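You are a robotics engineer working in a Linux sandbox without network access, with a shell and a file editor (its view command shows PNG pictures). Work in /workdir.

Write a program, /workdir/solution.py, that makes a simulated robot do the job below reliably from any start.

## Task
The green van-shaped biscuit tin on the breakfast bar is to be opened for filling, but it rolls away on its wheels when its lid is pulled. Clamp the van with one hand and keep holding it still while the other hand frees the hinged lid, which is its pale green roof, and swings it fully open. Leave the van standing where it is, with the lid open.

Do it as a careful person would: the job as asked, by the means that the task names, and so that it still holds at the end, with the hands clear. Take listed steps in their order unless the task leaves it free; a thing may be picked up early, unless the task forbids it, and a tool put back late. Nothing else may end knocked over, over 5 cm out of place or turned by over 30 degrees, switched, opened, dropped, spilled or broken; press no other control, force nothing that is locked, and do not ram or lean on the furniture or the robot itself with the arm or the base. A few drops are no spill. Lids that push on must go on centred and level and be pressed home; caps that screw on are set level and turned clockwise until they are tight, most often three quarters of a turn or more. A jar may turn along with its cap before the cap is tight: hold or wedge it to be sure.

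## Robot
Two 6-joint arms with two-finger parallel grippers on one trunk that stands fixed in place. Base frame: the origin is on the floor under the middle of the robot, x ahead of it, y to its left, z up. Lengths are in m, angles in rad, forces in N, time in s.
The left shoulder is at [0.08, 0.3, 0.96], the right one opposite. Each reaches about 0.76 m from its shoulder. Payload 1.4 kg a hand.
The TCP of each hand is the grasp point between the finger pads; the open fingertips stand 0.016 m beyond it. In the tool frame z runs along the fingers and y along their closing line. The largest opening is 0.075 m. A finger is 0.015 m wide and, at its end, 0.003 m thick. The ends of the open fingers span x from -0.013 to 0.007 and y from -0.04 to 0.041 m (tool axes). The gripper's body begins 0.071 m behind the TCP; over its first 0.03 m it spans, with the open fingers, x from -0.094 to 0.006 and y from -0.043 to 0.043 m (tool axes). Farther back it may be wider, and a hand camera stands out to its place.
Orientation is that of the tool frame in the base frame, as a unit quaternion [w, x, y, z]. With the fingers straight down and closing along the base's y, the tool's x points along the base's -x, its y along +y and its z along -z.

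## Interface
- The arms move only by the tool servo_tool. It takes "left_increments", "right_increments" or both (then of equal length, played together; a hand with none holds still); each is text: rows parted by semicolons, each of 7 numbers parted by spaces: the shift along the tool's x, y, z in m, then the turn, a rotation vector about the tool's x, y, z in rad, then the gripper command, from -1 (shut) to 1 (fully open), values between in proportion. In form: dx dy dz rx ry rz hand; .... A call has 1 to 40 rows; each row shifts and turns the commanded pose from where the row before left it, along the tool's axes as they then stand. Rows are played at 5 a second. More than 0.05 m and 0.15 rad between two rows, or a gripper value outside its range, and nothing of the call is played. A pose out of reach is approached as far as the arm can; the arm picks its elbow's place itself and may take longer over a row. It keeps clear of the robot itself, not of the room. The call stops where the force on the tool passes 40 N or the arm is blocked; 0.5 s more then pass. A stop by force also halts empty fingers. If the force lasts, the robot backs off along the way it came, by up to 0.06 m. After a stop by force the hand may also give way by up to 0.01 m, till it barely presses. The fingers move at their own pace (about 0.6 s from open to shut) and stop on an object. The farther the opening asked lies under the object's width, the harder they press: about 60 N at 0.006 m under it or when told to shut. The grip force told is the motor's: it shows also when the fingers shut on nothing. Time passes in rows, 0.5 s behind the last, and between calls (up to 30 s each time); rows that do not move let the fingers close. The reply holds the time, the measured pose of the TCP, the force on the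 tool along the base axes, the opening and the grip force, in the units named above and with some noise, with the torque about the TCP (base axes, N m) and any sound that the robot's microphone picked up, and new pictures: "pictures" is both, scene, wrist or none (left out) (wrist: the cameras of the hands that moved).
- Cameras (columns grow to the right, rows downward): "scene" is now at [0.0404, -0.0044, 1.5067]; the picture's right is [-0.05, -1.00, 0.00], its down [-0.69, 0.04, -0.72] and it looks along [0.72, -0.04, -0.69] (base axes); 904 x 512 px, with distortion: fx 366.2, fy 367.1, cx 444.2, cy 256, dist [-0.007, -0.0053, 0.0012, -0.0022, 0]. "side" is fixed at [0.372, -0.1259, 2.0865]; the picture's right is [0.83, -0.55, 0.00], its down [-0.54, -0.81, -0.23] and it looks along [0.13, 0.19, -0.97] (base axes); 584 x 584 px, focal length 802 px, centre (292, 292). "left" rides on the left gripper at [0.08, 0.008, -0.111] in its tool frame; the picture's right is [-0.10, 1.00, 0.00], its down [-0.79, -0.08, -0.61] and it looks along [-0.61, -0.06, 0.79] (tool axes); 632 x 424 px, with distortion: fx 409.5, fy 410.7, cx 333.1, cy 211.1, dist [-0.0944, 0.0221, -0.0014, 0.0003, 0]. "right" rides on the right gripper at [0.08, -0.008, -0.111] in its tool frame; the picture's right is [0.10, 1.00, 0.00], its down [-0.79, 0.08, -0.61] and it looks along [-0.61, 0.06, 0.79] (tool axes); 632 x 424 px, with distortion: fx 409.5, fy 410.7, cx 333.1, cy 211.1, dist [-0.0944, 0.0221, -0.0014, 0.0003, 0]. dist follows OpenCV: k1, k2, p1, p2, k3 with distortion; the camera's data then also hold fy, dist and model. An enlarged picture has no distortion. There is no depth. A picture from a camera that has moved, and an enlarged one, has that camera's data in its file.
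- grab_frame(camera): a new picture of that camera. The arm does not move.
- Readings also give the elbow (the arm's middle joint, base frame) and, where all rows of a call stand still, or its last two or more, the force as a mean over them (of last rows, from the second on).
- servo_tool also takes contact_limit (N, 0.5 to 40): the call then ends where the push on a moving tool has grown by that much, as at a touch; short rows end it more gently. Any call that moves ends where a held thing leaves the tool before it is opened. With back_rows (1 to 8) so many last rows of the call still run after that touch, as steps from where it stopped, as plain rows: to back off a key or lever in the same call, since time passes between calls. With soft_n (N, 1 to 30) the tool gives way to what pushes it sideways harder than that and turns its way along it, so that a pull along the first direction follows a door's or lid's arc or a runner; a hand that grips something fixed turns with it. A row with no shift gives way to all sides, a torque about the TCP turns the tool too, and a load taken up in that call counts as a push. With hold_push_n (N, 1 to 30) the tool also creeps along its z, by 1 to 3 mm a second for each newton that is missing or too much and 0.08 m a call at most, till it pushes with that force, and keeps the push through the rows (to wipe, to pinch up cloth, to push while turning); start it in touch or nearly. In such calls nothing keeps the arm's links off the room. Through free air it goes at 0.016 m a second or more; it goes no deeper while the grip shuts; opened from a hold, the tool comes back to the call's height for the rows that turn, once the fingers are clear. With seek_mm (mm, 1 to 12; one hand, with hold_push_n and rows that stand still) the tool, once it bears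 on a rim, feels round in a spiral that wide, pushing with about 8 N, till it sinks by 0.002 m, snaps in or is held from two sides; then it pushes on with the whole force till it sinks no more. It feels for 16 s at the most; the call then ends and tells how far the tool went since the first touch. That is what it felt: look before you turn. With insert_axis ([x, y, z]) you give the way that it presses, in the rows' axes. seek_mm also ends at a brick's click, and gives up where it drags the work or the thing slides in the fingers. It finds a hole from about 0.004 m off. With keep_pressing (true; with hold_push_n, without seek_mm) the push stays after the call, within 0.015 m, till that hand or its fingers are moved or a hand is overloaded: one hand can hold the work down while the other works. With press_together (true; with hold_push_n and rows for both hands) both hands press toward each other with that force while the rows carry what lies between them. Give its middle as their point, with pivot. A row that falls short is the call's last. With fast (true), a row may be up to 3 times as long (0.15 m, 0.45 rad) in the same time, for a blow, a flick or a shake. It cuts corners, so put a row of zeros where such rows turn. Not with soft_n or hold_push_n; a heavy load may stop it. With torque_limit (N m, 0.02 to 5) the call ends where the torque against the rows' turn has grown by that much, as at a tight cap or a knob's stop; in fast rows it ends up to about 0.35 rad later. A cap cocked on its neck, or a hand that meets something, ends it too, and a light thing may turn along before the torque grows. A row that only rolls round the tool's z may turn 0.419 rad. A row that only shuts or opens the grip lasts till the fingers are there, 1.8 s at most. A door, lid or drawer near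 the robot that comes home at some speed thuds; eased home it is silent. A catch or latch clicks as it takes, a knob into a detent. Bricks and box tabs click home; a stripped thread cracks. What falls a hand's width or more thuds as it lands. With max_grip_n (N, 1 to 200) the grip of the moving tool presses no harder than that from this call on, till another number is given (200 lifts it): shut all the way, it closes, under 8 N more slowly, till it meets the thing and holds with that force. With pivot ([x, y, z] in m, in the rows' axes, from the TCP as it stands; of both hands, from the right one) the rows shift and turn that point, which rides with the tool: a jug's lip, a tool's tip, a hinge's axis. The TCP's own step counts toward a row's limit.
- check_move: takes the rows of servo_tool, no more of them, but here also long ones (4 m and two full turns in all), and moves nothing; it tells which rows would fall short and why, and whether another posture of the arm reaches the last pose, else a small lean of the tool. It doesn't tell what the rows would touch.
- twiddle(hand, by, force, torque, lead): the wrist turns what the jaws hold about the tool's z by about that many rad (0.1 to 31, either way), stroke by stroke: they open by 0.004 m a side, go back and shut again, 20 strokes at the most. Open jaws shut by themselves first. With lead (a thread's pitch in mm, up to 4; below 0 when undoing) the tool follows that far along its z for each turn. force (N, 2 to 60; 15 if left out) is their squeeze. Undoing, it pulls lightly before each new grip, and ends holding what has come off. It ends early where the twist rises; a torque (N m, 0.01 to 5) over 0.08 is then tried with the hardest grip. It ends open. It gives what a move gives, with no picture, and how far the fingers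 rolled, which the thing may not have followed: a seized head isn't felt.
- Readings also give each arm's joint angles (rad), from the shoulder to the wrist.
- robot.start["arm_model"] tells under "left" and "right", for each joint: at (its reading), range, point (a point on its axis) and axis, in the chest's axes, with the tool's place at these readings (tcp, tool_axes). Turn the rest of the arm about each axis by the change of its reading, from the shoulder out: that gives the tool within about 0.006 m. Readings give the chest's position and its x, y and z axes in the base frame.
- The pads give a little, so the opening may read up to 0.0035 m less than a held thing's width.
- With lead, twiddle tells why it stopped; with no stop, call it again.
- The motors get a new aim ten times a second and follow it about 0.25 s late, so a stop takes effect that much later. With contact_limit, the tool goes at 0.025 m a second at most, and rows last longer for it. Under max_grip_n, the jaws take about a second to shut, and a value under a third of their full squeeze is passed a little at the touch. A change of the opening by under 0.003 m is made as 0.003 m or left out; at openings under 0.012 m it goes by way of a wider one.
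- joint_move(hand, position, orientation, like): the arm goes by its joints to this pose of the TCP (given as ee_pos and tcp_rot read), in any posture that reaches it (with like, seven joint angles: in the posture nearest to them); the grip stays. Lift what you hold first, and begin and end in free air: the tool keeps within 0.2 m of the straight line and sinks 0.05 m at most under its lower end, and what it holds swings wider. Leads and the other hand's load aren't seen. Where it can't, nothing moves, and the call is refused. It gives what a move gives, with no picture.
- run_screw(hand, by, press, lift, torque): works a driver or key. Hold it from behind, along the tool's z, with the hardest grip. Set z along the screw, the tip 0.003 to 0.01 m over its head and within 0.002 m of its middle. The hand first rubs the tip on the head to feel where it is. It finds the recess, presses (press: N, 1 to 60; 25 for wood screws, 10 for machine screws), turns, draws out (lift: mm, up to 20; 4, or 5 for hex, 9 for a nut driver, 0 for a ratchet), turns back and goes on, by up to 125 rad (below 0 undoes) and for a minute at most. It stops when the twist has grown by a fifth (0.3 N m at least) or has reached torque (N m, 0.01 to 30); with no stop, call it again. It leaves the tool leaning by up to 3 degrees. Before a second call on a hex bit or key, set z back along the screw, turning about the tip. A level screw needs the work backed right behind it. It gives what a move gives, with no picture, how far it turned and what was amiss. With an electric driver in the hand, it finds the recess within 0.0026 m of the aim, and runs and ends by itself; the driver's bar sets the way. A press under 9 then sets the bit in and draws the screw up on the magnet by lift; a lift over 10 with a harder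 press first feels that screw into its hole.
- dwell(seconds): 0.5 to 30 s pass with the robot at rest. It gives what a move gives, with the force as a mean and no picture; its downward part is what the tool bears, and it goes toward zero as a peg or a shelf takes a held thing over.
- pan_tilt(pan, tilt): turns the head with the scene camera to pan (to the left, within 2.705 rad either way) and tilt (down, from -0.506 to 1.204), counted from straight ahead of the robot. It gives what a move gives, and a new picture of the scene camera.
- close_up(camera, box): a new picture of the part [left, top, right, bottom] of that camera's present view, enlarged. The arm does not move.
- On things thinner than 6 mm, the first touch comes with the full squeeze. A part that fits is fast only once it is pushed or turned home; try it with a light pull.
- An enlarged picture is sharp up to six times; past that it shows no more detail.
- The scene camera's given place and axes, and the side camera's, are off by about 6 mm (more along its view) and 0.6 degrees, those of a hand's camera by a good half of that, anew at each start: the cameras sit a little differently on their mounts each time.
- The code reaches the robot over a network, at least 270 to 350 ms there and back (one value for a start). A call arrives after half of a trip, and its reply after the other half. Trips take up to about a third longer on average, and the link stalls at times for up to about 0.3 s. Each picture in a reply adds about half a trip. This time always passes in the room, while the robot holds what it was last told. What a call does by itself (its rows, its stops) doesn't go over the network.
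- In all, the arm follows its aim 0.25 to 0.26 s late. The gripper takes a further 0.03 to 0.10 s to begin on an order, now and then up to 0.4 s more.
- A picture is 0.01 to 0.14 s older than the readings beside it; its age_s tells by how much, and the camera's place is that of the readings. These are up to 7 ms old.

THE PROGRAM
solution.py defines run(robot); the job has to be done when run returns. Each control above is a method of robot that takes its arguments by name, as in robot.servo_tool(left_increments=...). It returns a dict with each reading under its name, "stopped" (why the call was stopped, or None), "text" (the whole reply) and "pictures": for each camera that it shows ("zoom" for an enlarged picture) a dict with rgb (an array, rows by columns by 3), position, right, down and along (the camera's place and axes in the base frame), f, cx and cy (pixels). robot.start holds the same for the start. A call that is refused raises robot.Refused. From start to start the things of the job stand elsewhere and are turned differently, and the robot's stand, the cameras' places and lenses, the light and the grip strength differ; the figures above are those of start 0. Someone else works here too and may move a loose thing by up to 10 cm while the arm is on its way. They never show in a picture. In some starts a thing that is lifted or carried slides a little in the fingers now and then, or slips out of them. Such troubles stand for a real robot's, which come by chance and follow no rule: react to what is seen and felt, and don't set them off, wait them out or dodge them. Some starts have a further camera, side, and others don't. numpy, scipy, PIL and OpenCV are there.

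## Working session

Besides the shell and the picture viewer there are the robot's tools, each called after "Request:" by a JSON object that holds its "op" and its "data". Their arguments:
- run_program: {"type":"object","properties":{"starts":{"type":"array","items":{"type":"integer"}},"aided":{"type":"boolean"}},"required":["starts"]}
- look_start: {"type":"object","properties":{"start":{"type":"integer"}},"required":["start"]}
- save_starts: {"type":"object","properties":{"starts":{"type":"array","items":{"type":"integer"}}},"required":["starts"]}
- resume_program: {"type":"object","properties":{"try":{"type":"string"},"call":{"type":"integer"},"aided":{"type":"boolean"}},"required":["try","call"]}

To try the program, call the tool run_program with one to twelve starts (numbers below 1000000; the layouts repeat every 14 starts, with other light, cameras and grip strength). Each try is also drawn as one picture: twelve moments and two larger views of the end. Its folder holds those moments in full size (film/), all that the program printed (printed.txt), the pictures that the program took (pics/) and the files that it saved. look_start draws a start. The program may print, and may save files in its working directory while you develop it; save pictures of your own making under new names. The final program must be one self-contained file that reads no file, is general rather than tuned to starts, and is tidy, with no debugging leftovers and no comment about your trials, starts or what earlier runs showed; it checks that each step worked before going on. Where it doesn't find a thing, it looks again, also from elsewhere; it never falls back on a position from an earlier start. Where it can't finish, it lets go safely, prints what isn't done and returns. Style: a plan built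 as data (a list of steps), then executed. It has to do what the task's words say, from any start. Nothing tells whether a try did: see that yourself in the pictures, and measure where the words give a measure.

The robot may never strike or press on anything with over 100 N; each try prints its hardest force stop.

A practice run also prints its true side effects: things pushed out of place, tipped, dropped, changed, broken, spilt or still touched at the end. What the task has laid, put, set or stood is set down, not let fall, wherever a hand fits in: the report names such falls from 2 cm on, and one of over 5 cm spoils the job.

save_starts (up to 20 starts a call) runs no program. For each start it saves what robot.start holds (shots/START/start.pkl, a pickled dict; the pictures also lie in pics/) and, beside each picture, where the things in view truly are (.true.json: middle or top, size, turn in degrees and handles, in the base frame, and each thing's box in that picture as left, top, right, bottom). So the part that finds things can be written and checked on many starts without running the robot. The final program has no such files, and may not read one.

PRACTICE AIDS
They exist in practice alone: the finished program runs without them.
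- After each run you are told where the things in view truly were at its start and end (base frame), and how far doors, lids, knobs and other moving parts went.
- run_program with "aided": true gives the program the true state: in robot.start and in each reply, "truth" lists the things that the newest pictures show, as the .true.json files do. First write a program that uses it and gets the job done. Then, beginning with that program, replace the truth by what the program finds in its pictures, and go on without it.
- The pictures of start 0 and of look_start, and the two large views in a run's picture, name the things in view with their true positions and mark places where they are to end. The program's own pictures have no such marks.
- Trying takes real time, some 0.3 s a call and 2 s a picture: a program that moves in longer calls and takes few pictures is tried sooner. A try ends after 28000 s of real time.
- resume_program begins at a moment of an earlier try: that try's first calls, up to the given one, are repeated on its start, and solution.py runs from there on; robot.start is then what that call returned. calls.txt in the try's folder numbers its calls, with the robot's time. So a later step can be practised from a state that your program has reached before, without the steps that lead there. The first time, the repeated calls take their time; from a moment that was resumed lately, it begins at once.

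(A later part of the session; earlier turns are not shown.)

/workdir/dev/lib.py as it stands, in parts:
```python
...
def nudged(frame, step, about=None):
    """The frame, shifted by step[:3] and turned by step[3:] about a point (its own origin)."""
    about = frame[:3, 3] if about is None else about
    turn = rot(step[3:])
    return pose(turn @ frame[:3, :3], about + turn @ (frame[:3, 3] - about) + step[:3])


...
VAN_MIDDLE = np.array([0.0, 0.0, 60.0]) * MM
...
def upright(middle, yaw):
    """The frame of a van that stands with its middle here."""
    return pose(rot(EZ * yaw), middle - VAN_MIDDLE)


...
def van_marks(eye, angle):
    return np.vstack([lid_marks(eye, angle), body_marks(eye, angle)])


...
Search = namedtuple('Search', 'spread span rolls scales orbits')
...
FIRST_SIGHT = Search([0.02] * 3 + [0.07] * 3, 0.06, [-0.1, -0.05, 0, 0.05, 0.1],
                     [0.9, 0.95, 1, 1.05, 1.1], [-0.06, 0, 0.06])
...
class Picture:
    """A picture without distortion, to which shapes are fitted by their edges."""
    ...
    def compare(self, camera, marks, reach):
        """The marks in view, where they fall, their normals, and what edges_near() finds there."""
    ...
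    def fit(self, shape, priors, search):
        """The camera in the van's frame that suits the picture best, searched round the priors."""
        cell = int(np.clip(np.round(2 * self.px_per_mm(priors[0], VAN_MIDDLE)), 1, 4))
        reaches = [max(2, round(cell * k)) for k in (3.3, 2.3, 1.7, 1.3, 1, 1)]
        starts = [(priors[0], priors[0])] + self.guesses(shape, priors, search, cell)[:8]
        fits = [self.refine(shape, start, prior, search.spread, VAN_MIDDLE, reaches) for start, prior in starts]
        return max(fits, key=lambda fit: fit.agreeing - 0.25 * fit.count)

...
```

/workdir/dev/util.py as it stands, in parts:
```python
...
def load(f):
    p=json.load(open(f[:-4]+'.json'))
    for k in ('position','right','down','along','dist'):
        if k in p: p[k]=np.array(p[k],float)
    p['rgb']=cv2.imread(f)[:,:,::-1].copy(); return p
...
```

Request:
{"op": "run_program", "data": {"starts": [0,7], "aided": true}}

```text
start 0: the program ran to its end; ended at 83 s after 67 calls; force stops 0; side effects: none; picture: runs/013_start0/film.png
truly, at the start (base frame, m): van-shaped biscuit tin middle [0.571, 0.016, 0.977], turned 75.0 degrees; biscuit tin lid middle [0.579, 0.049, 1.021], turned to -0.0 degrees (shut 0.0, open 110.0); ballpoint pen middle [0.399, -0.482, 0.924], turned -130.0 degrees; rear van wheels middle [0.587, 0.078, 0.941], turned to 0.0 degrees (shut 0.0, open 360.0); front van wheels middle [0.552, -0.052, 0.941], turned to 0.0 degrees (shut 0.0, open 360.0)
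truly, at the end (base frame, m): van-shaped biscuit tin middle [0.57, 0.016, 0.977], turned 74.0 degrees; biscuit tin lid middle [0.579, 0.049, 1.021], turned to -0.0 degrees (shut 0.0, open 110.0); front van wheels middle [0.551, -0.051, 0.941], turned to 0.0 degrees (shut 0.0, open 360.0); rear van wheels middle [0.587, 0.078, 0.941], turned to -0.0 degrees (shut 0.0, open 360.0); ballpoint pen middle [0.399, -0.482, 0.924], turned -130.0 degrees
truly, parts that move: biscuit tin lid turns from 0 (shut) to 110 (open) degrees: -0 at the start, -0 to -0 on the way, -0 at the end; rear van wheels turns from 0 (shut) to 360 (open) degrees: 0 at the start, 0 to 0 on the way, -0 at the end; front van wheels turns from 0 (shut) to 360 (open) degrees: 0 at the start, 0 to 0 on the way, 0 at the end
 pitch 25.9
  inspect scene True 169 194 (array([569.8,  18.7, 928.1]), 74.6) lid 0.0 [0.57, 0.016]74.0 lid -0.0 t None
Could not clamp the van: the check after it failed.
Could not back off: -1.08 is not a number from -1 to 1.
  inspect scene True 170 194 (array([569.9,  18.7, 928. ]), 74.7) lid 0.0 [0.57, 0.016]74.0 lid -0.0 t None
  inspect scene True 169 194 (array([569.9,  18.7, 928. ]), 74.7) lid 0.0 [0.57, 0.016]74.0 lid -0.0 t None
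  sight right 89 123 at [-173.1    7.1  114.8] corr [ -1.4   7.1 -22.5] [ 1.2 -3.7  1.3] [0.57, 0.016]74.0 lid -0.0
  sight right 77 119 at [-123.4   -4.6  110.8] corr [-8.7 -5.   6.7] [ 0.3 -1.8 -1.7] [0.57, 0.016]74.0 lid -0.0
  sight right 71 134 at [-79.4   0.3  84.7] corr [0. 0. 0.] [0. 0. 0.] [0.57, 0.016]74.0 lid -0.0
Could not clamp the van: the right hand does not see the van where it was.
  inspect scene True 169 194 (array([569.9,  18.7, 928. ]), 74.7) lid 0.0 [0.57, 0.016]74.0 lid -0.0 t None
  inspect scene True 169 194 (array([569.9,  18.7, 928. ]), 74.7) lid 0.0 [0.57, 0.016]74.0 lid -0.0 t None
  sight right 70 136 at [-171.    -4.3  137. ] corr [0. 0. 0.] [0. 0. 0.] [0.57, 0.016]74.0 lid -0.0
Could not clamp the van: the right hand does not see the van where it was.
  inspect scene True 169 194 (array([569.9,  18.7, 928. ]), 74.7) lid 0.0 [0.57, 0.016]74.0 lid -0.0 t None
  inspect scene True 169 194 (array([569.9,  18.7, 928. ]), 74.7) lid 0.0 [0.57, 0.016]74.0 lid -0.0 t None
  sight right 72 138 at [-171.3   -4.2  137.3] corr [0. 0. 0.] [0. 0. 0.] [0.57, 0.016]74.0 lid -0.0
Could not clamp the van: the right hand does not see the van where it was.
  inspect scene True 169 194 (array([569.9,  18.7, 928. ]), 74.7) lid 0.0 [0.57, 0.016]74.0 lid -0.0 t None
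  inspect scene True 169 194 (array([569.9,  18.7, 928. ]), 74.7) lid 0.0 [0.57, 0.016]74.0 lid -0.0 t None
  sight right 72 138 at [-171.3   -4.1  137.6] corr [0. 0. 0.] [0. 0. 0.] [0.57, 0.016]74.0 lid -0.0
Could not clamp the van: the right hand does not see the van where it was.
  inspect scene True 169 194 (array([569.9,  18.7, 928. ]), 74.7) lid 0.0 [0.57, 0.016]74.0 lid -0.0 t None
  inspect scene True 169 194 (array([569.9,  18.7, 928. ]), 74.7) lid 0.0 [0.57, 0.016]74.0 lid -0.0 t None
  sight right 73 138 at [-171.7   -3.9  137.7] corr [0. 0. 0.] [0. 0. 0.] [0.57, 0.016]74.0 lid -0.0
Could not clamp the van: the right hand does not see the van where it was.
Not done: clamp the van; free the lid; swing the lid open; let go, with the lid open.

start 7: the program ran to its end; ended at 91 s after 53 calls; force stops 0; side effects: none; picture: runs/013_start7/film.png
truly, at the start (base frame, m): van-shaped biscuit tin middle [0.631, 0.002, 0.977], turned 75.0 degrees; biscuit tin lid middle [0.639, 0.035, 1.021], turned to -0.0 degrees (shut 0.0, open 110.0); ballpoint pen middle [0.399, -0.532, 0.924], turned -130.0 degrees; rear van wheels middle [0.647, 0.064, 0.941], turned to 0.0 degrees (shut 0.0, open 360.0)
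truly, at the end (base frame, m): van-shaped biscuit tin middle [0.632, 0.005, 0.977], turned 75.0 degrees; biscuit tin lid middle [0.665, 0.129, 1.081], turned to 110.0 degrees (shut 0.0, open 110.0); front van wheels middle [0.614, -0.062, 0.941], turned to 8.4 degrees (shut 0.0, open 360.0); rear van wheels middle [0.648, 0.067, 0.941], turned to 6.4 degrees (shut 0.0, open 360.0); ballpoint pen middle [0.399, -0.532, 0.924], turned -130.0 degrees
truly, parts that move: biscuit tin lid turns from 0 (shut) to 110 (open) degrees: -0 at the start, -0 to 110 on the way, 110 at the end; rear van wheels turns from 0 (shut) to 360 (open) degrees: 0 at the start, 0 to 6.5 on the way, 6.4 at the end; front van wheels turns from 0 (shut) to 360 (open) degrees: 0 at the start, 0 to 8.4 on the way, 8.4 at the end
  inspect scene True 169 192 (array([631.6,  -9.2, 917.3]), 75.4) lid 0.0 [0.631, 0.002]75.0 lid -0.0 t None
  inspect scene True 170 192 (array([631.6,  -9.2, 917.2]), 75.4) lid 0.0 [0.631, 0.002]75.0 lid -0.0 t None
  sight right 94 116 at [-181.8  -12.   143.7] corr [ -3.3 -11.3  -2.3] [-5.   4.7  2.3] [0.631, 0.002]75.0 lid -0.0
  sight right 142 158 at [-117.1    1.   100.4] corr [-0.3  0.8 -2.7] [-0.   0.3 -0.1] [0.631, 0.002]75.0 lid -0.0
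  sight right 131 162 at [-81.5   0.9  81.8] corr [-0.9  0.7 -1.3] [-0.1 -0.4 -0.1] [0.631, 0.002]75.0 lid -0.0
  at right (-80, 0, 66) miss [-0.  -1.4  0.1] lead [ 1.4 -0.4 -3.8] pitch 29.7
  inspect scene True 167 192 (array([632.4,  -9. , 917.3]), 75.9) lid 0.0 [0.631, 0.002]76.0 lid -0.0 t None
  sight left 201 214 at [ 39.6 140.7 152.6] corr [-10.6  13.2   7.5] [-1.9  2.   2.1] [0.631, 0.002]76.0 lid -0.0
  sight left 74 79 at [-38.4  96.1  92.9] corr [ 0.3  2.7 -2.2] [-2.5  0.2 -0.6] [0.631, 0.002]76.0 lid -0.0
  sight left 71 77 at [-45.3  61.5  82.9] corr [-3.1  0.6  1.2] [ 0.2 -0.  -0. ] [0.631, 0.002]76.0 lid -0.0
  at left (-42, 60, 81) miss [ 0.4 -0.6  0.7] lead [ 2.3 -0.2 -7.9] pitch 0.1
  sight left 77 81 at [-41.3  31.3  80.8] corr [-0.6 -1.8  0.3] [ 1.2 -0.1  0.3] [0.631, 0.003]76.0 lid -0.0
  sight left 77 78 at [-38.6  31.5  79.1] corr [-0.4 -0.7 -0.3] [0.2 0.1 0. ] [0.631, 0.003]76.0 lid -0.0
  at left (-36.5, 33, 81) miss [-2.1 -1.5 -1.9] lead [ 0.8 -1.4 -6.6] pitch 0.3
  inspect scene True 147 192 (array([632.7,  -8.8, 917.3]), 75.8) lid 7.0 [0.632, 0.002]75.0 lid 6.9 t None
  at left (-37, 32, 108) miss [ 0.  -0.5 -1.6] lead [ 1.7 -0.9  9.3] pitch 0.2
  inspect scene True 172 195 (array([631.1,  -8.3, 918.8]), 75.9) lid 111.0 [0.632, 0.003]75.0 lid 110.0 t None
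  inspect scene True 171 215 (array([631.4,  -6. , 918.8]), 75.6) lid 111.0 [0.632, 0.005]75.0 lid 110.0 t None
The lid is open and the hands are clear.
```

```bash
cd /workdir; head -20 runs/013_start0/printed.txt; cat runs/013_start0/calls.txt | cut -c1-200 | head -40; ls runs/013_start0/pics
```

```text
  inspect scene True 169 194 (array([570.6,  18.5, 928.1]), 75.1) lid 0.0 [0.571, 0.016]75.0 lid -0.0 t None
  inspect scene True 169 194 (array([570.7,  18.5, 928. ]), 75.2) lid 0.0 [0.571, 0.016]75.0 lid -0.0 t None
  sight right 82 109 at [-181.3   -2.4  129.8] corr [ -5.   -1.9 -18.5] [ 0.7 -4.9  0.2] [0.571, 0.016]75.0 lid -0.0
  sight right 95 141 at [-119.5    3.4  100.6] corr [-2.6  0.1  0. ] [-0.9 -5.3 -1.1] [0.571, 0.016]75.0 lid -0.0
  sight right 79 135 at [-79.2   0.3  91.5] corr [ 1.5 -0.5  7.8] [-0.7 -0.1 -1.1] [0.571, 0.016]75.0 lid -0.0
  at right (-80, 0, 66) miss [0.3 0.8 1.6] lead [-0.   0.1  2.9] pitch 25.9
  inspect scene True 169 194 (array([569.8,  18.7, 928.1]), 74.6) lid 0.0 [0.57, 0.016]74.0 lid -0.0 t None
Could not clamp the van: the check after it failed.
Could not back off: -1.08 is not a number from -1 to 1.
  inspect scene True 170 194 (array([569.9,  18.7, 928. ]), 74.7) lid 0.0 [0.57, 0.016]74.0 lid -0.0 t None
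  inspect scene True 169 194 (array([569.9,  18.7, 928. ]), 74.7) lid 0.0 [0.57, 0.016]74.0 lid -0.0 t None
  sight right 89 123 at [-173.1    7.1  114.8] corr [ -1.4   7.1 -22.5] [ 1.2 -3.7  1.3] [0.57, 0.016]74.0 lid -0.0
  sight right 77 119 at [-123.4   -4.6  110.8] corr [-8.7 -5.   6.7] [ 0.3 -1.8 -1.7] [0.57, 0.016]74.0 lid -0.0
  sight right 71 134 at [-79.4   0.3  84.7] corr [0. 0. 0.] [0. 0. 0.] [0.57, 0.016]74.0 lid -0.0
Could not clamp the van: the right hand does not see the van where it was.
  inspect scene True 169 194 (array([569.9,  18.7, 928. ]), 74.7) lid 0.0 [0.57, 0.016]74.0 lid -0.0 t None
  inspect scene True 169 194 (array([569.9,  18.7, 928. ]), 74.7) lid 0.0 [0.57, 0.016]74.0 lid -0.0 t None
  sight right 70 136 at [-171.    -4.3  137. ] corr [0. 0. 0.] [0. 0. 0.] [0.57, 0.016]74.0 lid -0.0
Could not clamp the van: the right hand does not see the van where it was.
  inspect scene True 169 194 (array([569.9,  18.7, 928. ]), 74.7) lid 0.0 [0.57, 0.016]74.0 lid -0.0 t None
1 2.2 s servo_tool
2 4.4 s servo_tool
3 4.7 s grab_frame
4 7.0 s close_up
5 12.2 s servo_tool
6 12.5 s grab_frame
7 13.0 s close_up
8 13.9 s grab_frame
9 16.5 s servo_tool
10 16.8 s grab_frame
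11 18.8 s servo_tool
12 19.3 s grab_frame
13 22.5 s servo_tool
14 24.0 s servo_tool
15 25.2 s servo_tool
16 26.4 s servo_tool
17 27.6 s servo_tool
18 30.4 s servo_tool
19 30.7 s grab_frame
20 31.2 s close_up
21 37.2 s servo_tool
22 37.8 s grab_frame
23 38.3 s close_up
24 41.2 s servo_tool
25 41.5 s grab_frame
26 42.0 s close_up
27 42.9 s grab_frame
28 45.4 s servo_tool
29 45.7 s grab_frame
30 47.9 s servo_tool
31 49.1 s servo_tool
32 50.4 s servo_tool
33 51.6 s servo_tool
34 53.0 s servo_tool
35 53.2 s grab_frame
36 53.9 s grab_frame
37 55.4 s servo_tool
38 57.5 s servo_tool
39 57.9 s grab_frame
40 58.3 s close_up
000_left.json
000_left.png
000_right.json
000_right.png
000_scene.json
000_scene.png
000_side.json
000_side.png
003_scene.json
003_scene.png
004_zoom.json
004_zoom.png
007_scene.json
007_scene.png
008_zoom.json
008_zoom.png
009_right.json
009_right.png
011_right.json
011_right.png
014_right.json
014_right.png
023_scene.json
023_scene.png
024_zoom.json
024_zoom.png
027_scene.json
027_scene.png
028_zoom.json
028_zoom.png
030_scene.json
030_scene.png
031_zoom.json
031_zoom.png
032_right.json
032_right.png
034_right.json
034_right.png
042_right.json
042_right.png
043_right.json
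043_right.png
046_scene.json
046_scene.png
047_zoom.json
047_zoom.png
049_scene.json
049_scene.png
050_zoom.json
050_zoom.png
051_right.json
051_right.png
052_right.json
052_right.png
053_scene.json
053_scene.png
054_zoom.json
054_zoom.png
056_scene.json
056_scene.png
057_zoom.json
057_zoom.png
058_right.json
058_right.png
059_right.json
059_right.png
060_scene.json
060_scene.png
061_zoom.json
061_zoom.png
063_scene.json
063_scene.png
064_zoom.json
064_zoom.png
065_right.json
065_right.png
066_right.json
066_right.png
067_scene.json
067_scene.png
068_zoom.json
068_zoom.png
070_scene.json
070_scene.png
071_zoom.json
071_zoom.png
072_right.json
072_right.png
073_right.json
073_right.png
```

View /workdir/runs/013_start7/film.png

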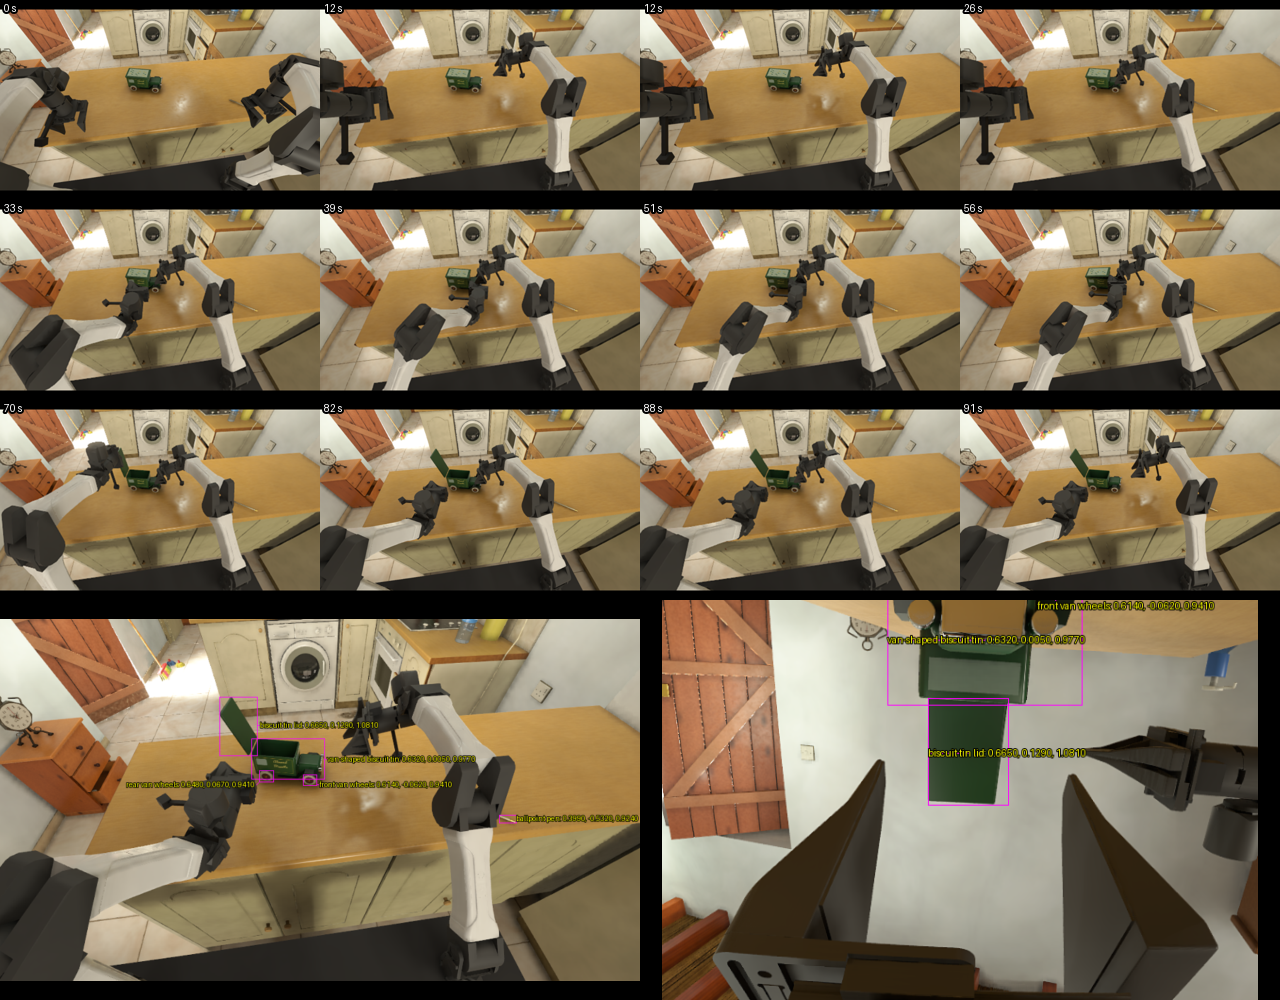

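```bash
cd /workdir/dev; cat mont.py util.py; P=../runs/013_start0/pics; python3 mont.py 3 632 $P/009_right.png $P/011_right.png $P/014_right.png $P/024_zoom.png ../runs/013_start7/pics/009_right.png ../runs/013_start7/pics/011_right.png; cat $P/009_right.json; ls ../runs/013_start7/pics ../runs/013_start0
```

```text
import sys
from PIL import Image, ImageDraw
def mont(files,out,cols=2,w=632):
    ims=[Image.open(f).convert('RGB') for f in files]
    ims=[m.resize((w,int(m.height*w/m.width)),Image.LANCZOS) for m in ims]
    rows=[ims[i:i+cols] for i in range(0,len(ims),cols)]
    H=sum(max(m.height for m in r) for r in rows)
    W=Image.new('RGB',(w*cols,H)); y=0;k=0
    for r in rows:
        for i,m in enumerate(r):
            ImageDraw.Draw(m).text((3,3),'/'.join(files[k].split('/')[-3::2]),fill=(255,0,255)); k+=1
            W.paste(m,(i*w,y))
        y+=max(m.height for m in r)
    W.save(out)
if __name__=='__main__':
    mont(sys.argv[3:],'/workdir/pics/m.png',int(sys.argv[1]),int(sys.argv[2]))
import json,cv2,numpy as np
from kin import *
np.set_printoptions(precision=4,suppress=True,linewidth=200)
def load(f):
    p=json.load(open(f[:-4]+'.json'))
    for k in ('position','right','down','along','dist'):
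        if k in p: p[k]=np.array(p[k],float)
    p['rgb']=cv2.imread(f)[:,:,::-1].copy(); return p
def camT(p):
    U,_,V=np.linalg.svd(np.column_stack([p['right'],p['down'],p['along']])); return pose(U@V,p['position'])
def vanT(c,yaw=75):
    a=np.radians(yaw); u=np.array([np.cos(a),np.sin(a),0]); Z=np.array([0,0,1.])
    return pose(np.column_stack([u,np.cross(Z,u),Z]),np.r_[c[:2],.92])
def ray(p,uv):
    return np.array([(uv[0]-p['cx'])/p['f'],(uv[1]-p['cy'])/p.get('fy',p['f']),1])
def hit(p,V,uv,axis,val):
    T=np.linalg.inv(V)@camT(p); d=T[:3,:3]@ray(p,uv); return T[:3,3]+d*(val-T[axis,3])/d[axis]
{"position": [0.4985, -0.2853, 1.0628], "right": [-0.9723, 0.2143, -0.0929], "down": [-0.1174, -0.1044, 0.9875], "along": [0.2019, 0.9712, 0.1266], "f": 409.5, "cx": 333.1, "cy": 211.1, "fy": 410.7, "dist": [-0.0944, 0.0221, -0.0014, 0.0003, 0], "model": "radial", "age_s": 0.052}../runs/013_start0:
calls.txt
film
film.png
pics
printed.txt
solution.py

../runs/013_start7/pics:
000_left.json
000_left.png
000_right.json
000_right.png
000_scene.json
000_scene.png
000_side.json
000_side.png
003_scene.json
003_scene.png
004_zoom.json
004_zoom.png
007_scene.json
007_scene.png
008_zoom.json
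008_zoom.png
009_right.json
009_right.png
011_right.json
011_right.png
015_right.json
015_right.png
020_scene.json
020_scene.png
021_zoom.json
021_zoom.png
024_left.json
024_left.png
026_left.json
026_left.png
030_left.json
030_left.png
038_left.json
038_left.png
041_left.json
041_left.png
043_scene.json
043_scene.png
044_zoom.json
044_zoom.png
057_scene.json
057_scene.png
058_zoom.json
058_zoom.png
063_scene.json
063_scene.png
064_zoom.json
064_zoom.png
```

View /workdir/pics/m.png

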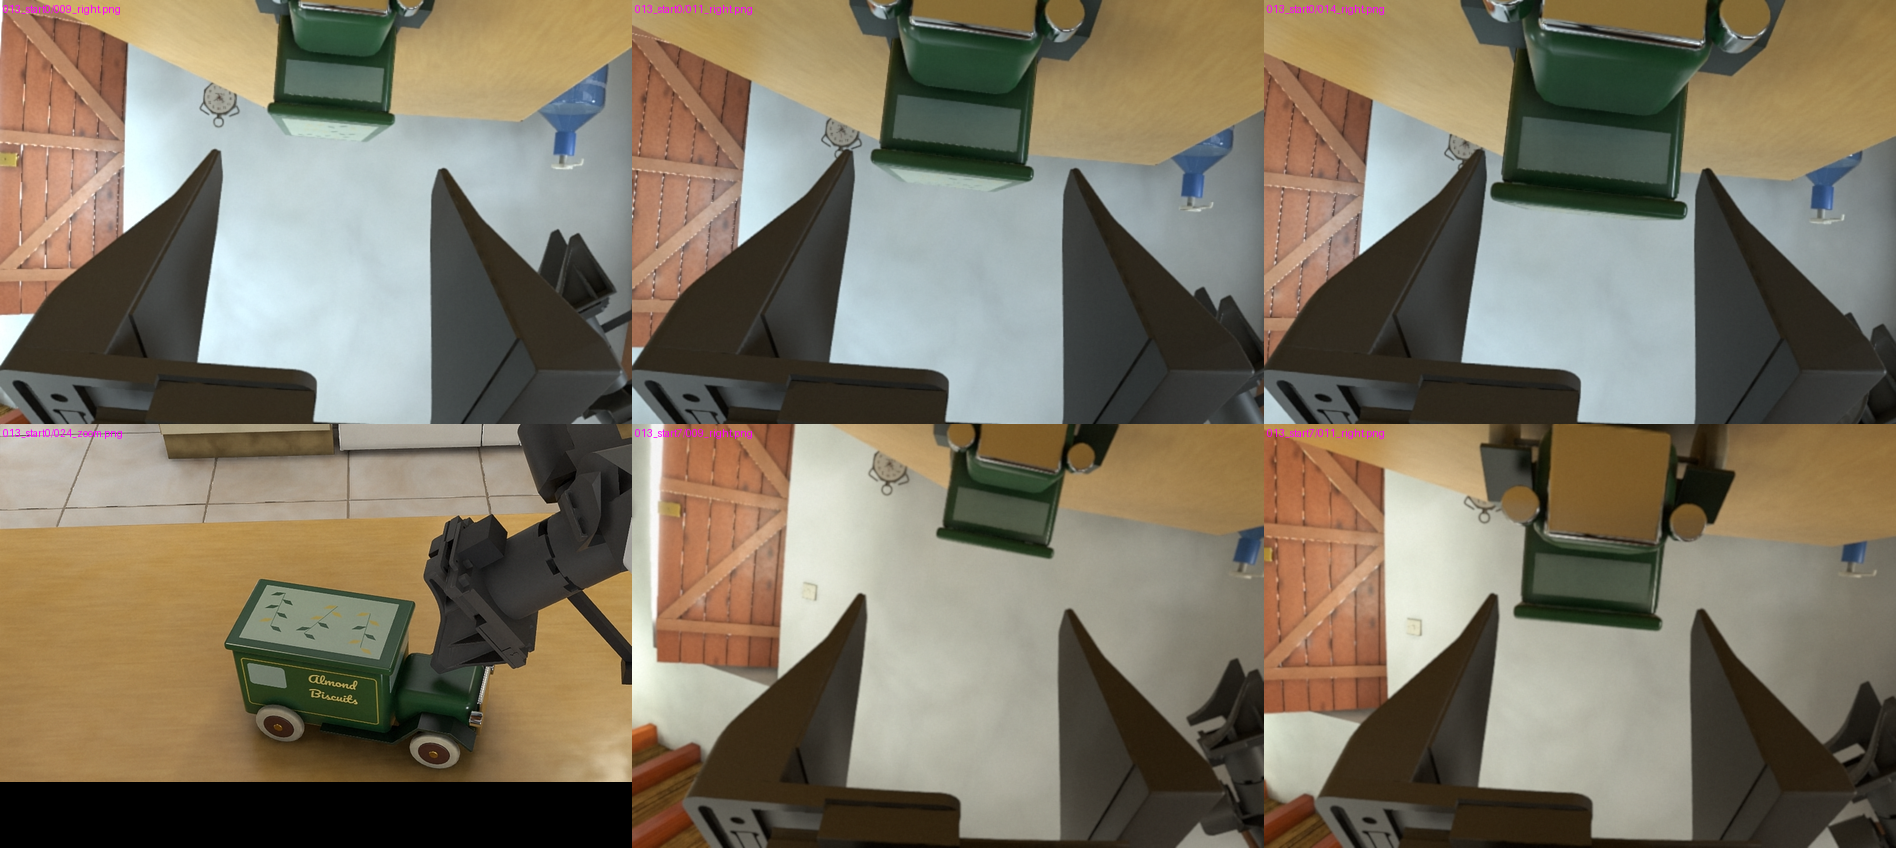

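```bash
cd /workdir/dev; for r in 013_start0 013_start7; do for f in ../runs/$r/pics/0{09,11,14,15}_right.json; do [ -f $f ] && echo $f && cut -c1-160 $f; echo; done; done; head -8 ../runs/013_start7/calls.txt; cat ../runs/013_start7/printed.txt | head -8; ls ../shots/0; cat t2.py
```

```text
../runs/013_start0/pics/009_right.json
{"position": [0.4985, -0.2853, 1.0628], "right": [-0.9723, 0.2143, -0.0929], "down": [-0.1174, -0.1044, 0.9875], "along": [0.2019, 0.9712, 0.1266], "f": 409.5, 

../runs/013_start0/pics/011_right.json
{"position": [0.5128, -0.2249, 1.0448], "right": [-0.975, 0.1922, -0.1121], "down": [-0.1187, -0.0236, 0.9926], "along": [0.188, 0.981, 0.0458], "f": 409.5, "cx

../runs/013_start0/pics/014_right.json
{"position": [0.5279, -0.191, 1.031], "right": [-0.9793, 0.1749, -0.1018], "down": [-0.1034, -0.0004, 0.9947], "along": [0.1739, 0.9846, 0.0185], "f": 409.5, "c


../runs/013_start7/pics/009_right.json
{"position": [0.5487, -0.3094, 1.0312], "right": [-0.9467, 0.3104, -0.0863], "down": [-0.1598, -0.22, 0.9623], "along": [0.2797, 0.9248, 0.2579], "f": 409.5, "c

../runs/013_start7/pics/011_right.json
{"position": [0.5573, -0.2443, 0.9961], "right": [-0.9665, 0.2565, -0.0029], "down": [-0.059, -0.2116, 0.9756], "along": [0.2496, 0.9431, 0.2196], "f": 409.5, "


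../runs/013_start7/pics/015_right.json
{"position": [0.5676, -0.2092, 0.9796], "right": [-0.969, 0.247, 0.0086], "down": [-0.0459, -0.2143, 0.9756], "along": [0.2428, 0.945, 0.219], "f": 409.5, "cx":

1 2.2 s servo_tool
2 4.4 s servo_tool
3 4.8 s grab_frame
4 7.0 s close_up
5 12.1 s servo_tool
6 12.4 s grab_frame
7 12.8 s close_up
8 13.7 s grab_frame
  inspect scene True 169 192 (array([631.6,  -9.2, 917.3]), 75.4) lid 0.0 [0.631, 0.002]75.0 lid -0.0 t None
  inspect scene True 170 192 (array([631.6,  -9.2, 917.2]), 75.4) lid 0.0 [0.631, 0.002]75.0 lid -0.0 t None
  sight right 94 116 at [-181.8  -12.   143.7] corr [ -3.3 -11.3  -2.3] [-5.   4.7  2.3] [0.631, 0.002]75.0 lid -0.0
  sight right 142 158 at [-117.1    1.   100.4] corr [-0.3  0.8 -2.7] [-0.   0.3 -0.1] [0.631, 0.002]75.0 lid -0.0
  sight right 131 162 at [-81.5   0.9  81.8] corr [-0.9  0.7 -1.3] [-0.1 -0.4 -0.1] [0.631, 0.002]75.0 lid -0.0
  at right (-80, 0, 66) miss [-0.  -1.4  0.1] lead [ 1.4 -0.4 -3.8] pitch 29.7
  inspect scene True 167 192 (array([632.4,  -9. , 917.3]), 75.9) lid 0.0 [0.631, 0.002]76.0 lid -0.0 t None
  sight left 201 214 at [ 39.6 140.7 152.6] corr [-10.6  13.2   7.5] [-1.9  2.   2.1] [0.631, 0.002]76.0 lid -0.0
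pics
start.pkl
from vision import *
import pickle,json,sys,time,glob,os
np.set_printoptions(precision=1,suppress=True,linewidth=200)
cam=sys.argv[1]
for s in sorted(int(os.path.basename(p)) for p in glob.glob('../shots/*'))[int(sys.argv[2]):]:
    d=pickle.load(open(f'../shots/{s}/start.pkl','rb')); t=[x for x in json.load(open(f'../shots/{s}/pics/000_scene.true.json'))['things'] if x['name'].startswith('van')][0]
    if cam not in d['pictures']: print(s,'none'); continue
    P=Picture(d['pictures'][cam]); t0=time.time(); pl=P.green_places(); c=np.r_[t['centre'][:2],.98]
    out=[]
    for place in pl[:1]:
        pri=[np.linalg.inv(upright(place,y))@P.camera for y in np.radians(np.arange(0,360,8))]
        f=P.fit(partial(van_marks,angle=0),pri,ANYWHERE); V=P.van(f.camera)
        print(s,len(pl),'ratio %.2f'%(np.linalg.norm(c-P.camera[:3,3])/np.linalg.norm(place-P.camera[:3,3])),round(f.agreeing),f.count,(apply(V,VAN_MIDDLE)-c)*1e3,'%.1f'%np.degrees(np.arctan2(V[1,0],V[0,0])),'%.1fs'%(time.time()-t0))
    if not pl: print(s,'no place')
```

```bash
cd /workdir/dev; cat > ov.py <<'E'
from lib import *
from util import load
import pickle,sys
np.set_printoptions(precision=1,suppress=True,linewidth=200)
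def draw(P,cam,marks,S=2):
    im=cv2.resize(P.rgb,None,fx=S,fy=S,interpolation=cv2.INTER_CUBIC)
    f=P.compare(cam,marks,3)
    for (u,v),d,c in zip(f[1],f[3],f[4]):
        cv2.circle(im,(int(u*S+S/2),int(v*S+S/2)),2,(0,255,255) if abs(d)<1.2 and c>.5 else (255,0,0),-1)
    return im
def camdesc(c): return c[:3,3]*1e3, np.degrees(np.arcsin(c[2,2]))
if __name__=='__main__':
    V=upright(np.array([.5707,.0185,.928+.06]),np.radians(75.2))
    ims=[]
    for n in ('009','011','014'):
        P=Picture(load(f'../runs/013_start0/pics/{n}_right.png'))
        prior=np.linalg.inv(V)@P.camera
        print(n,'prior',camdesc(prior))
        row=[]
        for S in (FIRST_SIGHT,Search([0.03]*3+[0.1]*3,0.06,[-.05,0,.05],[.9,.95,1,1.05],[-.12,-.08,-.04,0,.04,.08,.12])):
            f=P.fit(partial(van_marks,angle=0),[prior],S)
            print(f.agreeing,f.count,camdesc(f.camera))
            row.append(draw(P,f.camera,van_marks(f.camera[:3,3],0))[:480,300:1000])
        ims.append(np.hstack(row))
    cv2.imwrite('../pics/m.png',np.vstack(ims)[:,:,::-1])
E
python3 ov.py
```

```text
009 prior (array([-312.2,   -7.8,  134.8]), np.float64(7.273087804124628))
81.67233 108 (array([-309.1,    5.8,  105.2]), np.float64(12.43051704925867))
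86.754974 121 (array([-309.6,    3. ,   95.5]), np.float64(14.420236163791309))
011 prior (array([-250.1,   -6.2,  116.8]), np.float64(2.625324249170727))
91.522835 129 (array([-245.7,    8.3,   96.4]), np.float64(7.4243314922047805))
94.0 139 (array([-246.4,    0.4,   73.8]), np.float64(13.375436309996257))
014 prior (array([-213.5,  -12.1,  103. ]), np.float64(1.0600214628588633))
91.85121 130 (array([-207.6,   -1.6,   85.2]), np.float64(6.47724152957198))
90.0 123 (array([-206.1,   -8. ,   96.9]), np.float64(2.717102409799852))
```

View /workdir/pics/m.png

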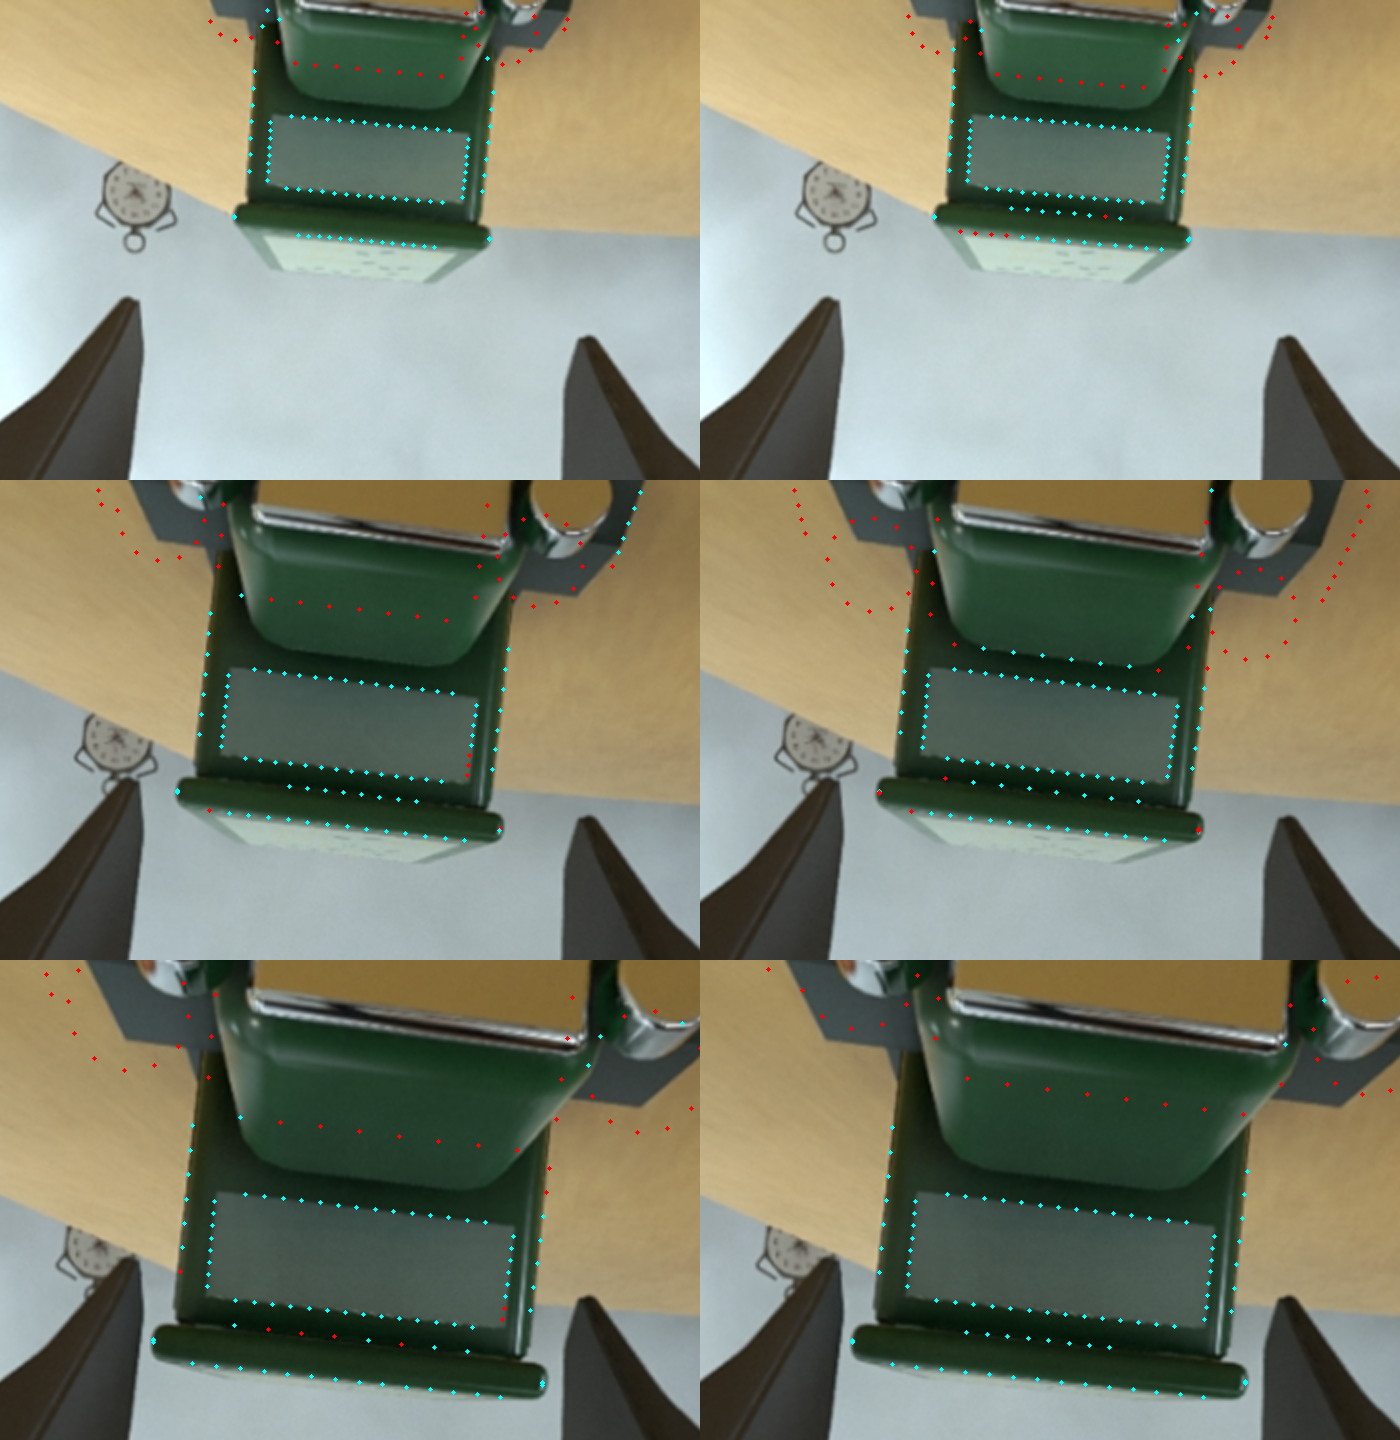

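```bash
cd /workdir/dev; cat > ov2.py <<'E'
from ov import *
V=upright(np.array([.5707,.0185,.928+.06]),np.radians(75.2))
ims=[]
for n in ('009','011','014'):
    P=Picture(load(f'../runs/013_start0/pics/{n}_right.png'))
    prior=np.linalg.inv(V)@P.camera
    fs=[]
    for o in np.radians(np.arange(-10,12,2)):
        pr=nudged(prior,np.r_[0,0,0,0,o,0],VAN_MIDDLE)
        f=P.fit(partial(van_marks,angle=0),[pr],Search([.02]*3+[.05,.01,.05],.04,[-.05,0,.05],[.95,1,1.05],[0]))
        print(n,round(np.degrees(o)),round(f.agreeing),f.count,'%.0f'%(f.agreeing-.5*f.count),camdesc(f.camera)); fs.append(f)
    f=max(fs,key=lambda f:f.agreeing-.5*f.count)
    ims.append(draw(P,f.camera,van_marks(f.camera[:3,3],0))[:480,300:1000])
cv2.imwrite('../pics/m.png',np.hstack(ims)[:,:,::-1])
E
python3 ov2.py
```

```text
009 -10 91 130 26 (array([-310.8,   -4.7,   77.4]), np.float64(18.112404706668155))
009 -8 87 125 24 (array([-309.6,   -8.5,   94.8]), np.float64(14.553045317954465))
009 -6 81 109 27 (array([-308.9,   -8. ,  104.3]), np.float64(12.615645206077753))
009 -4 82 109 28 (array([-309.1,   -7.3,  105.8]), np.float64(12.322416141456019))
009 -2 79 107 26 (array([-309.6,    5.7,  107.6]), np.float64(11.98813034090744))
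009 0 72 95 24 (array([-304.5,   -8.9,  131.5]), np.float64(6.996290848605442))
009 2 71 94 24 (array([-304.7,   -7. ,  133.4]), np.float64(6.603066890126929))
009 4 68 88 24 (array([-299.3,  -10. ,  150.5]), np.float64(2.979011698059542))
009 6 67 87 24 (array([-299.7,   -4.6,  152.5]), np.float64(2.555179428971463))
009 8 57 100 7 (array([-295.8,   -1.4,  167.8]), np.float64(-0.5508058129482544))
009 10 62 119 2 (array([-293.9,   15.4,  177.5]), np.float64(-2.5067405840290373))
011 -10 96 141 26 (array([-246.8,   -1.6,   74. ]), np.float64(13.319861052651772))
011 -8 92 137 24 (array([-245.8,   -2.2,   83.1]), np.float64(10.930519853144926))
011 -6 89 128 25 (array([-245.5,   -4.9,   95.9]), np.float64(7.564357530984862))
011 -4 91 128 27 (array([-244.9,   -1.4,   96.4]), np.float64(7.432457176190076))
011 -2 82 117 24 (array([-243.9,   -2.6,  104.8]), np.float64(5.168756323803515))
011 0 83 117 25 (array([-243.6,   -7.3,  105.4]), np.float64(5.020879101970394))
011 2 82 99 32 (array([-238.3,   -3.5,  129.5]), np.float64(-1.5271524798834963))
011 4 81 100 31 (array([-238.5,   -3.6,  130.6]), np.float64(-1.8251857434902103))
011 6 82 99 32 (array([-238.6,   -3.7,  131.3]), np.float64(-2.0169260603312966))
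011 8 83 99 34 (array([-238.9,   -4.1,  133. ]), np.float64(-2.479409396670812))
011 10 58 105 6 (array([-232. ,   -9.3,  149.4]), np.float64(-7.0832897434762865))
014 -10 89 138 20 (array([-205.8,  -15.7,   71.4]), np.float64(10.939248995611408))
014 -8 90 136 22 (array([-207.8,   -7.9,   72.1]), np.float64(10.665547002340235))
014 -6 91 131 26 (array([-207.2,  -10.9,   83.5]), np.float64(7.0259071535995385))
014 -4 92 128 28 (array([-207.3,   -6.4,   89.6]), np.float64(5.064156921055639))
014 -2 90 123 28 (array([-206.1,   -8. ,   96.8]), np.float64(2.7399451910419543))
014 0 86 108 32 (array([-205.3,   -4.4,  105.2]), np.float64(0.031715524175756016))
014 2 86 108 32 (array([-204.5,  -11.2,  105. ]), np.float64(0.05833151337328546))
014 4 86 108 32 (array([-205.2,   -4.8,  105.7]), np.float64(-0.11710486693726473))
014 6 83 99 34 (array([-202.7,   -9. ,  115.9]), np.float64(-3.5343660741242044))
014 8 83 99 34 (array([-202.9,   -9.2,  116.4]), np.float64(-3.6913716307747917))
014 10 85 100 35 (array([-203.2,   -9.4,  117.3]), np.float64(-3.972373626848214))
```

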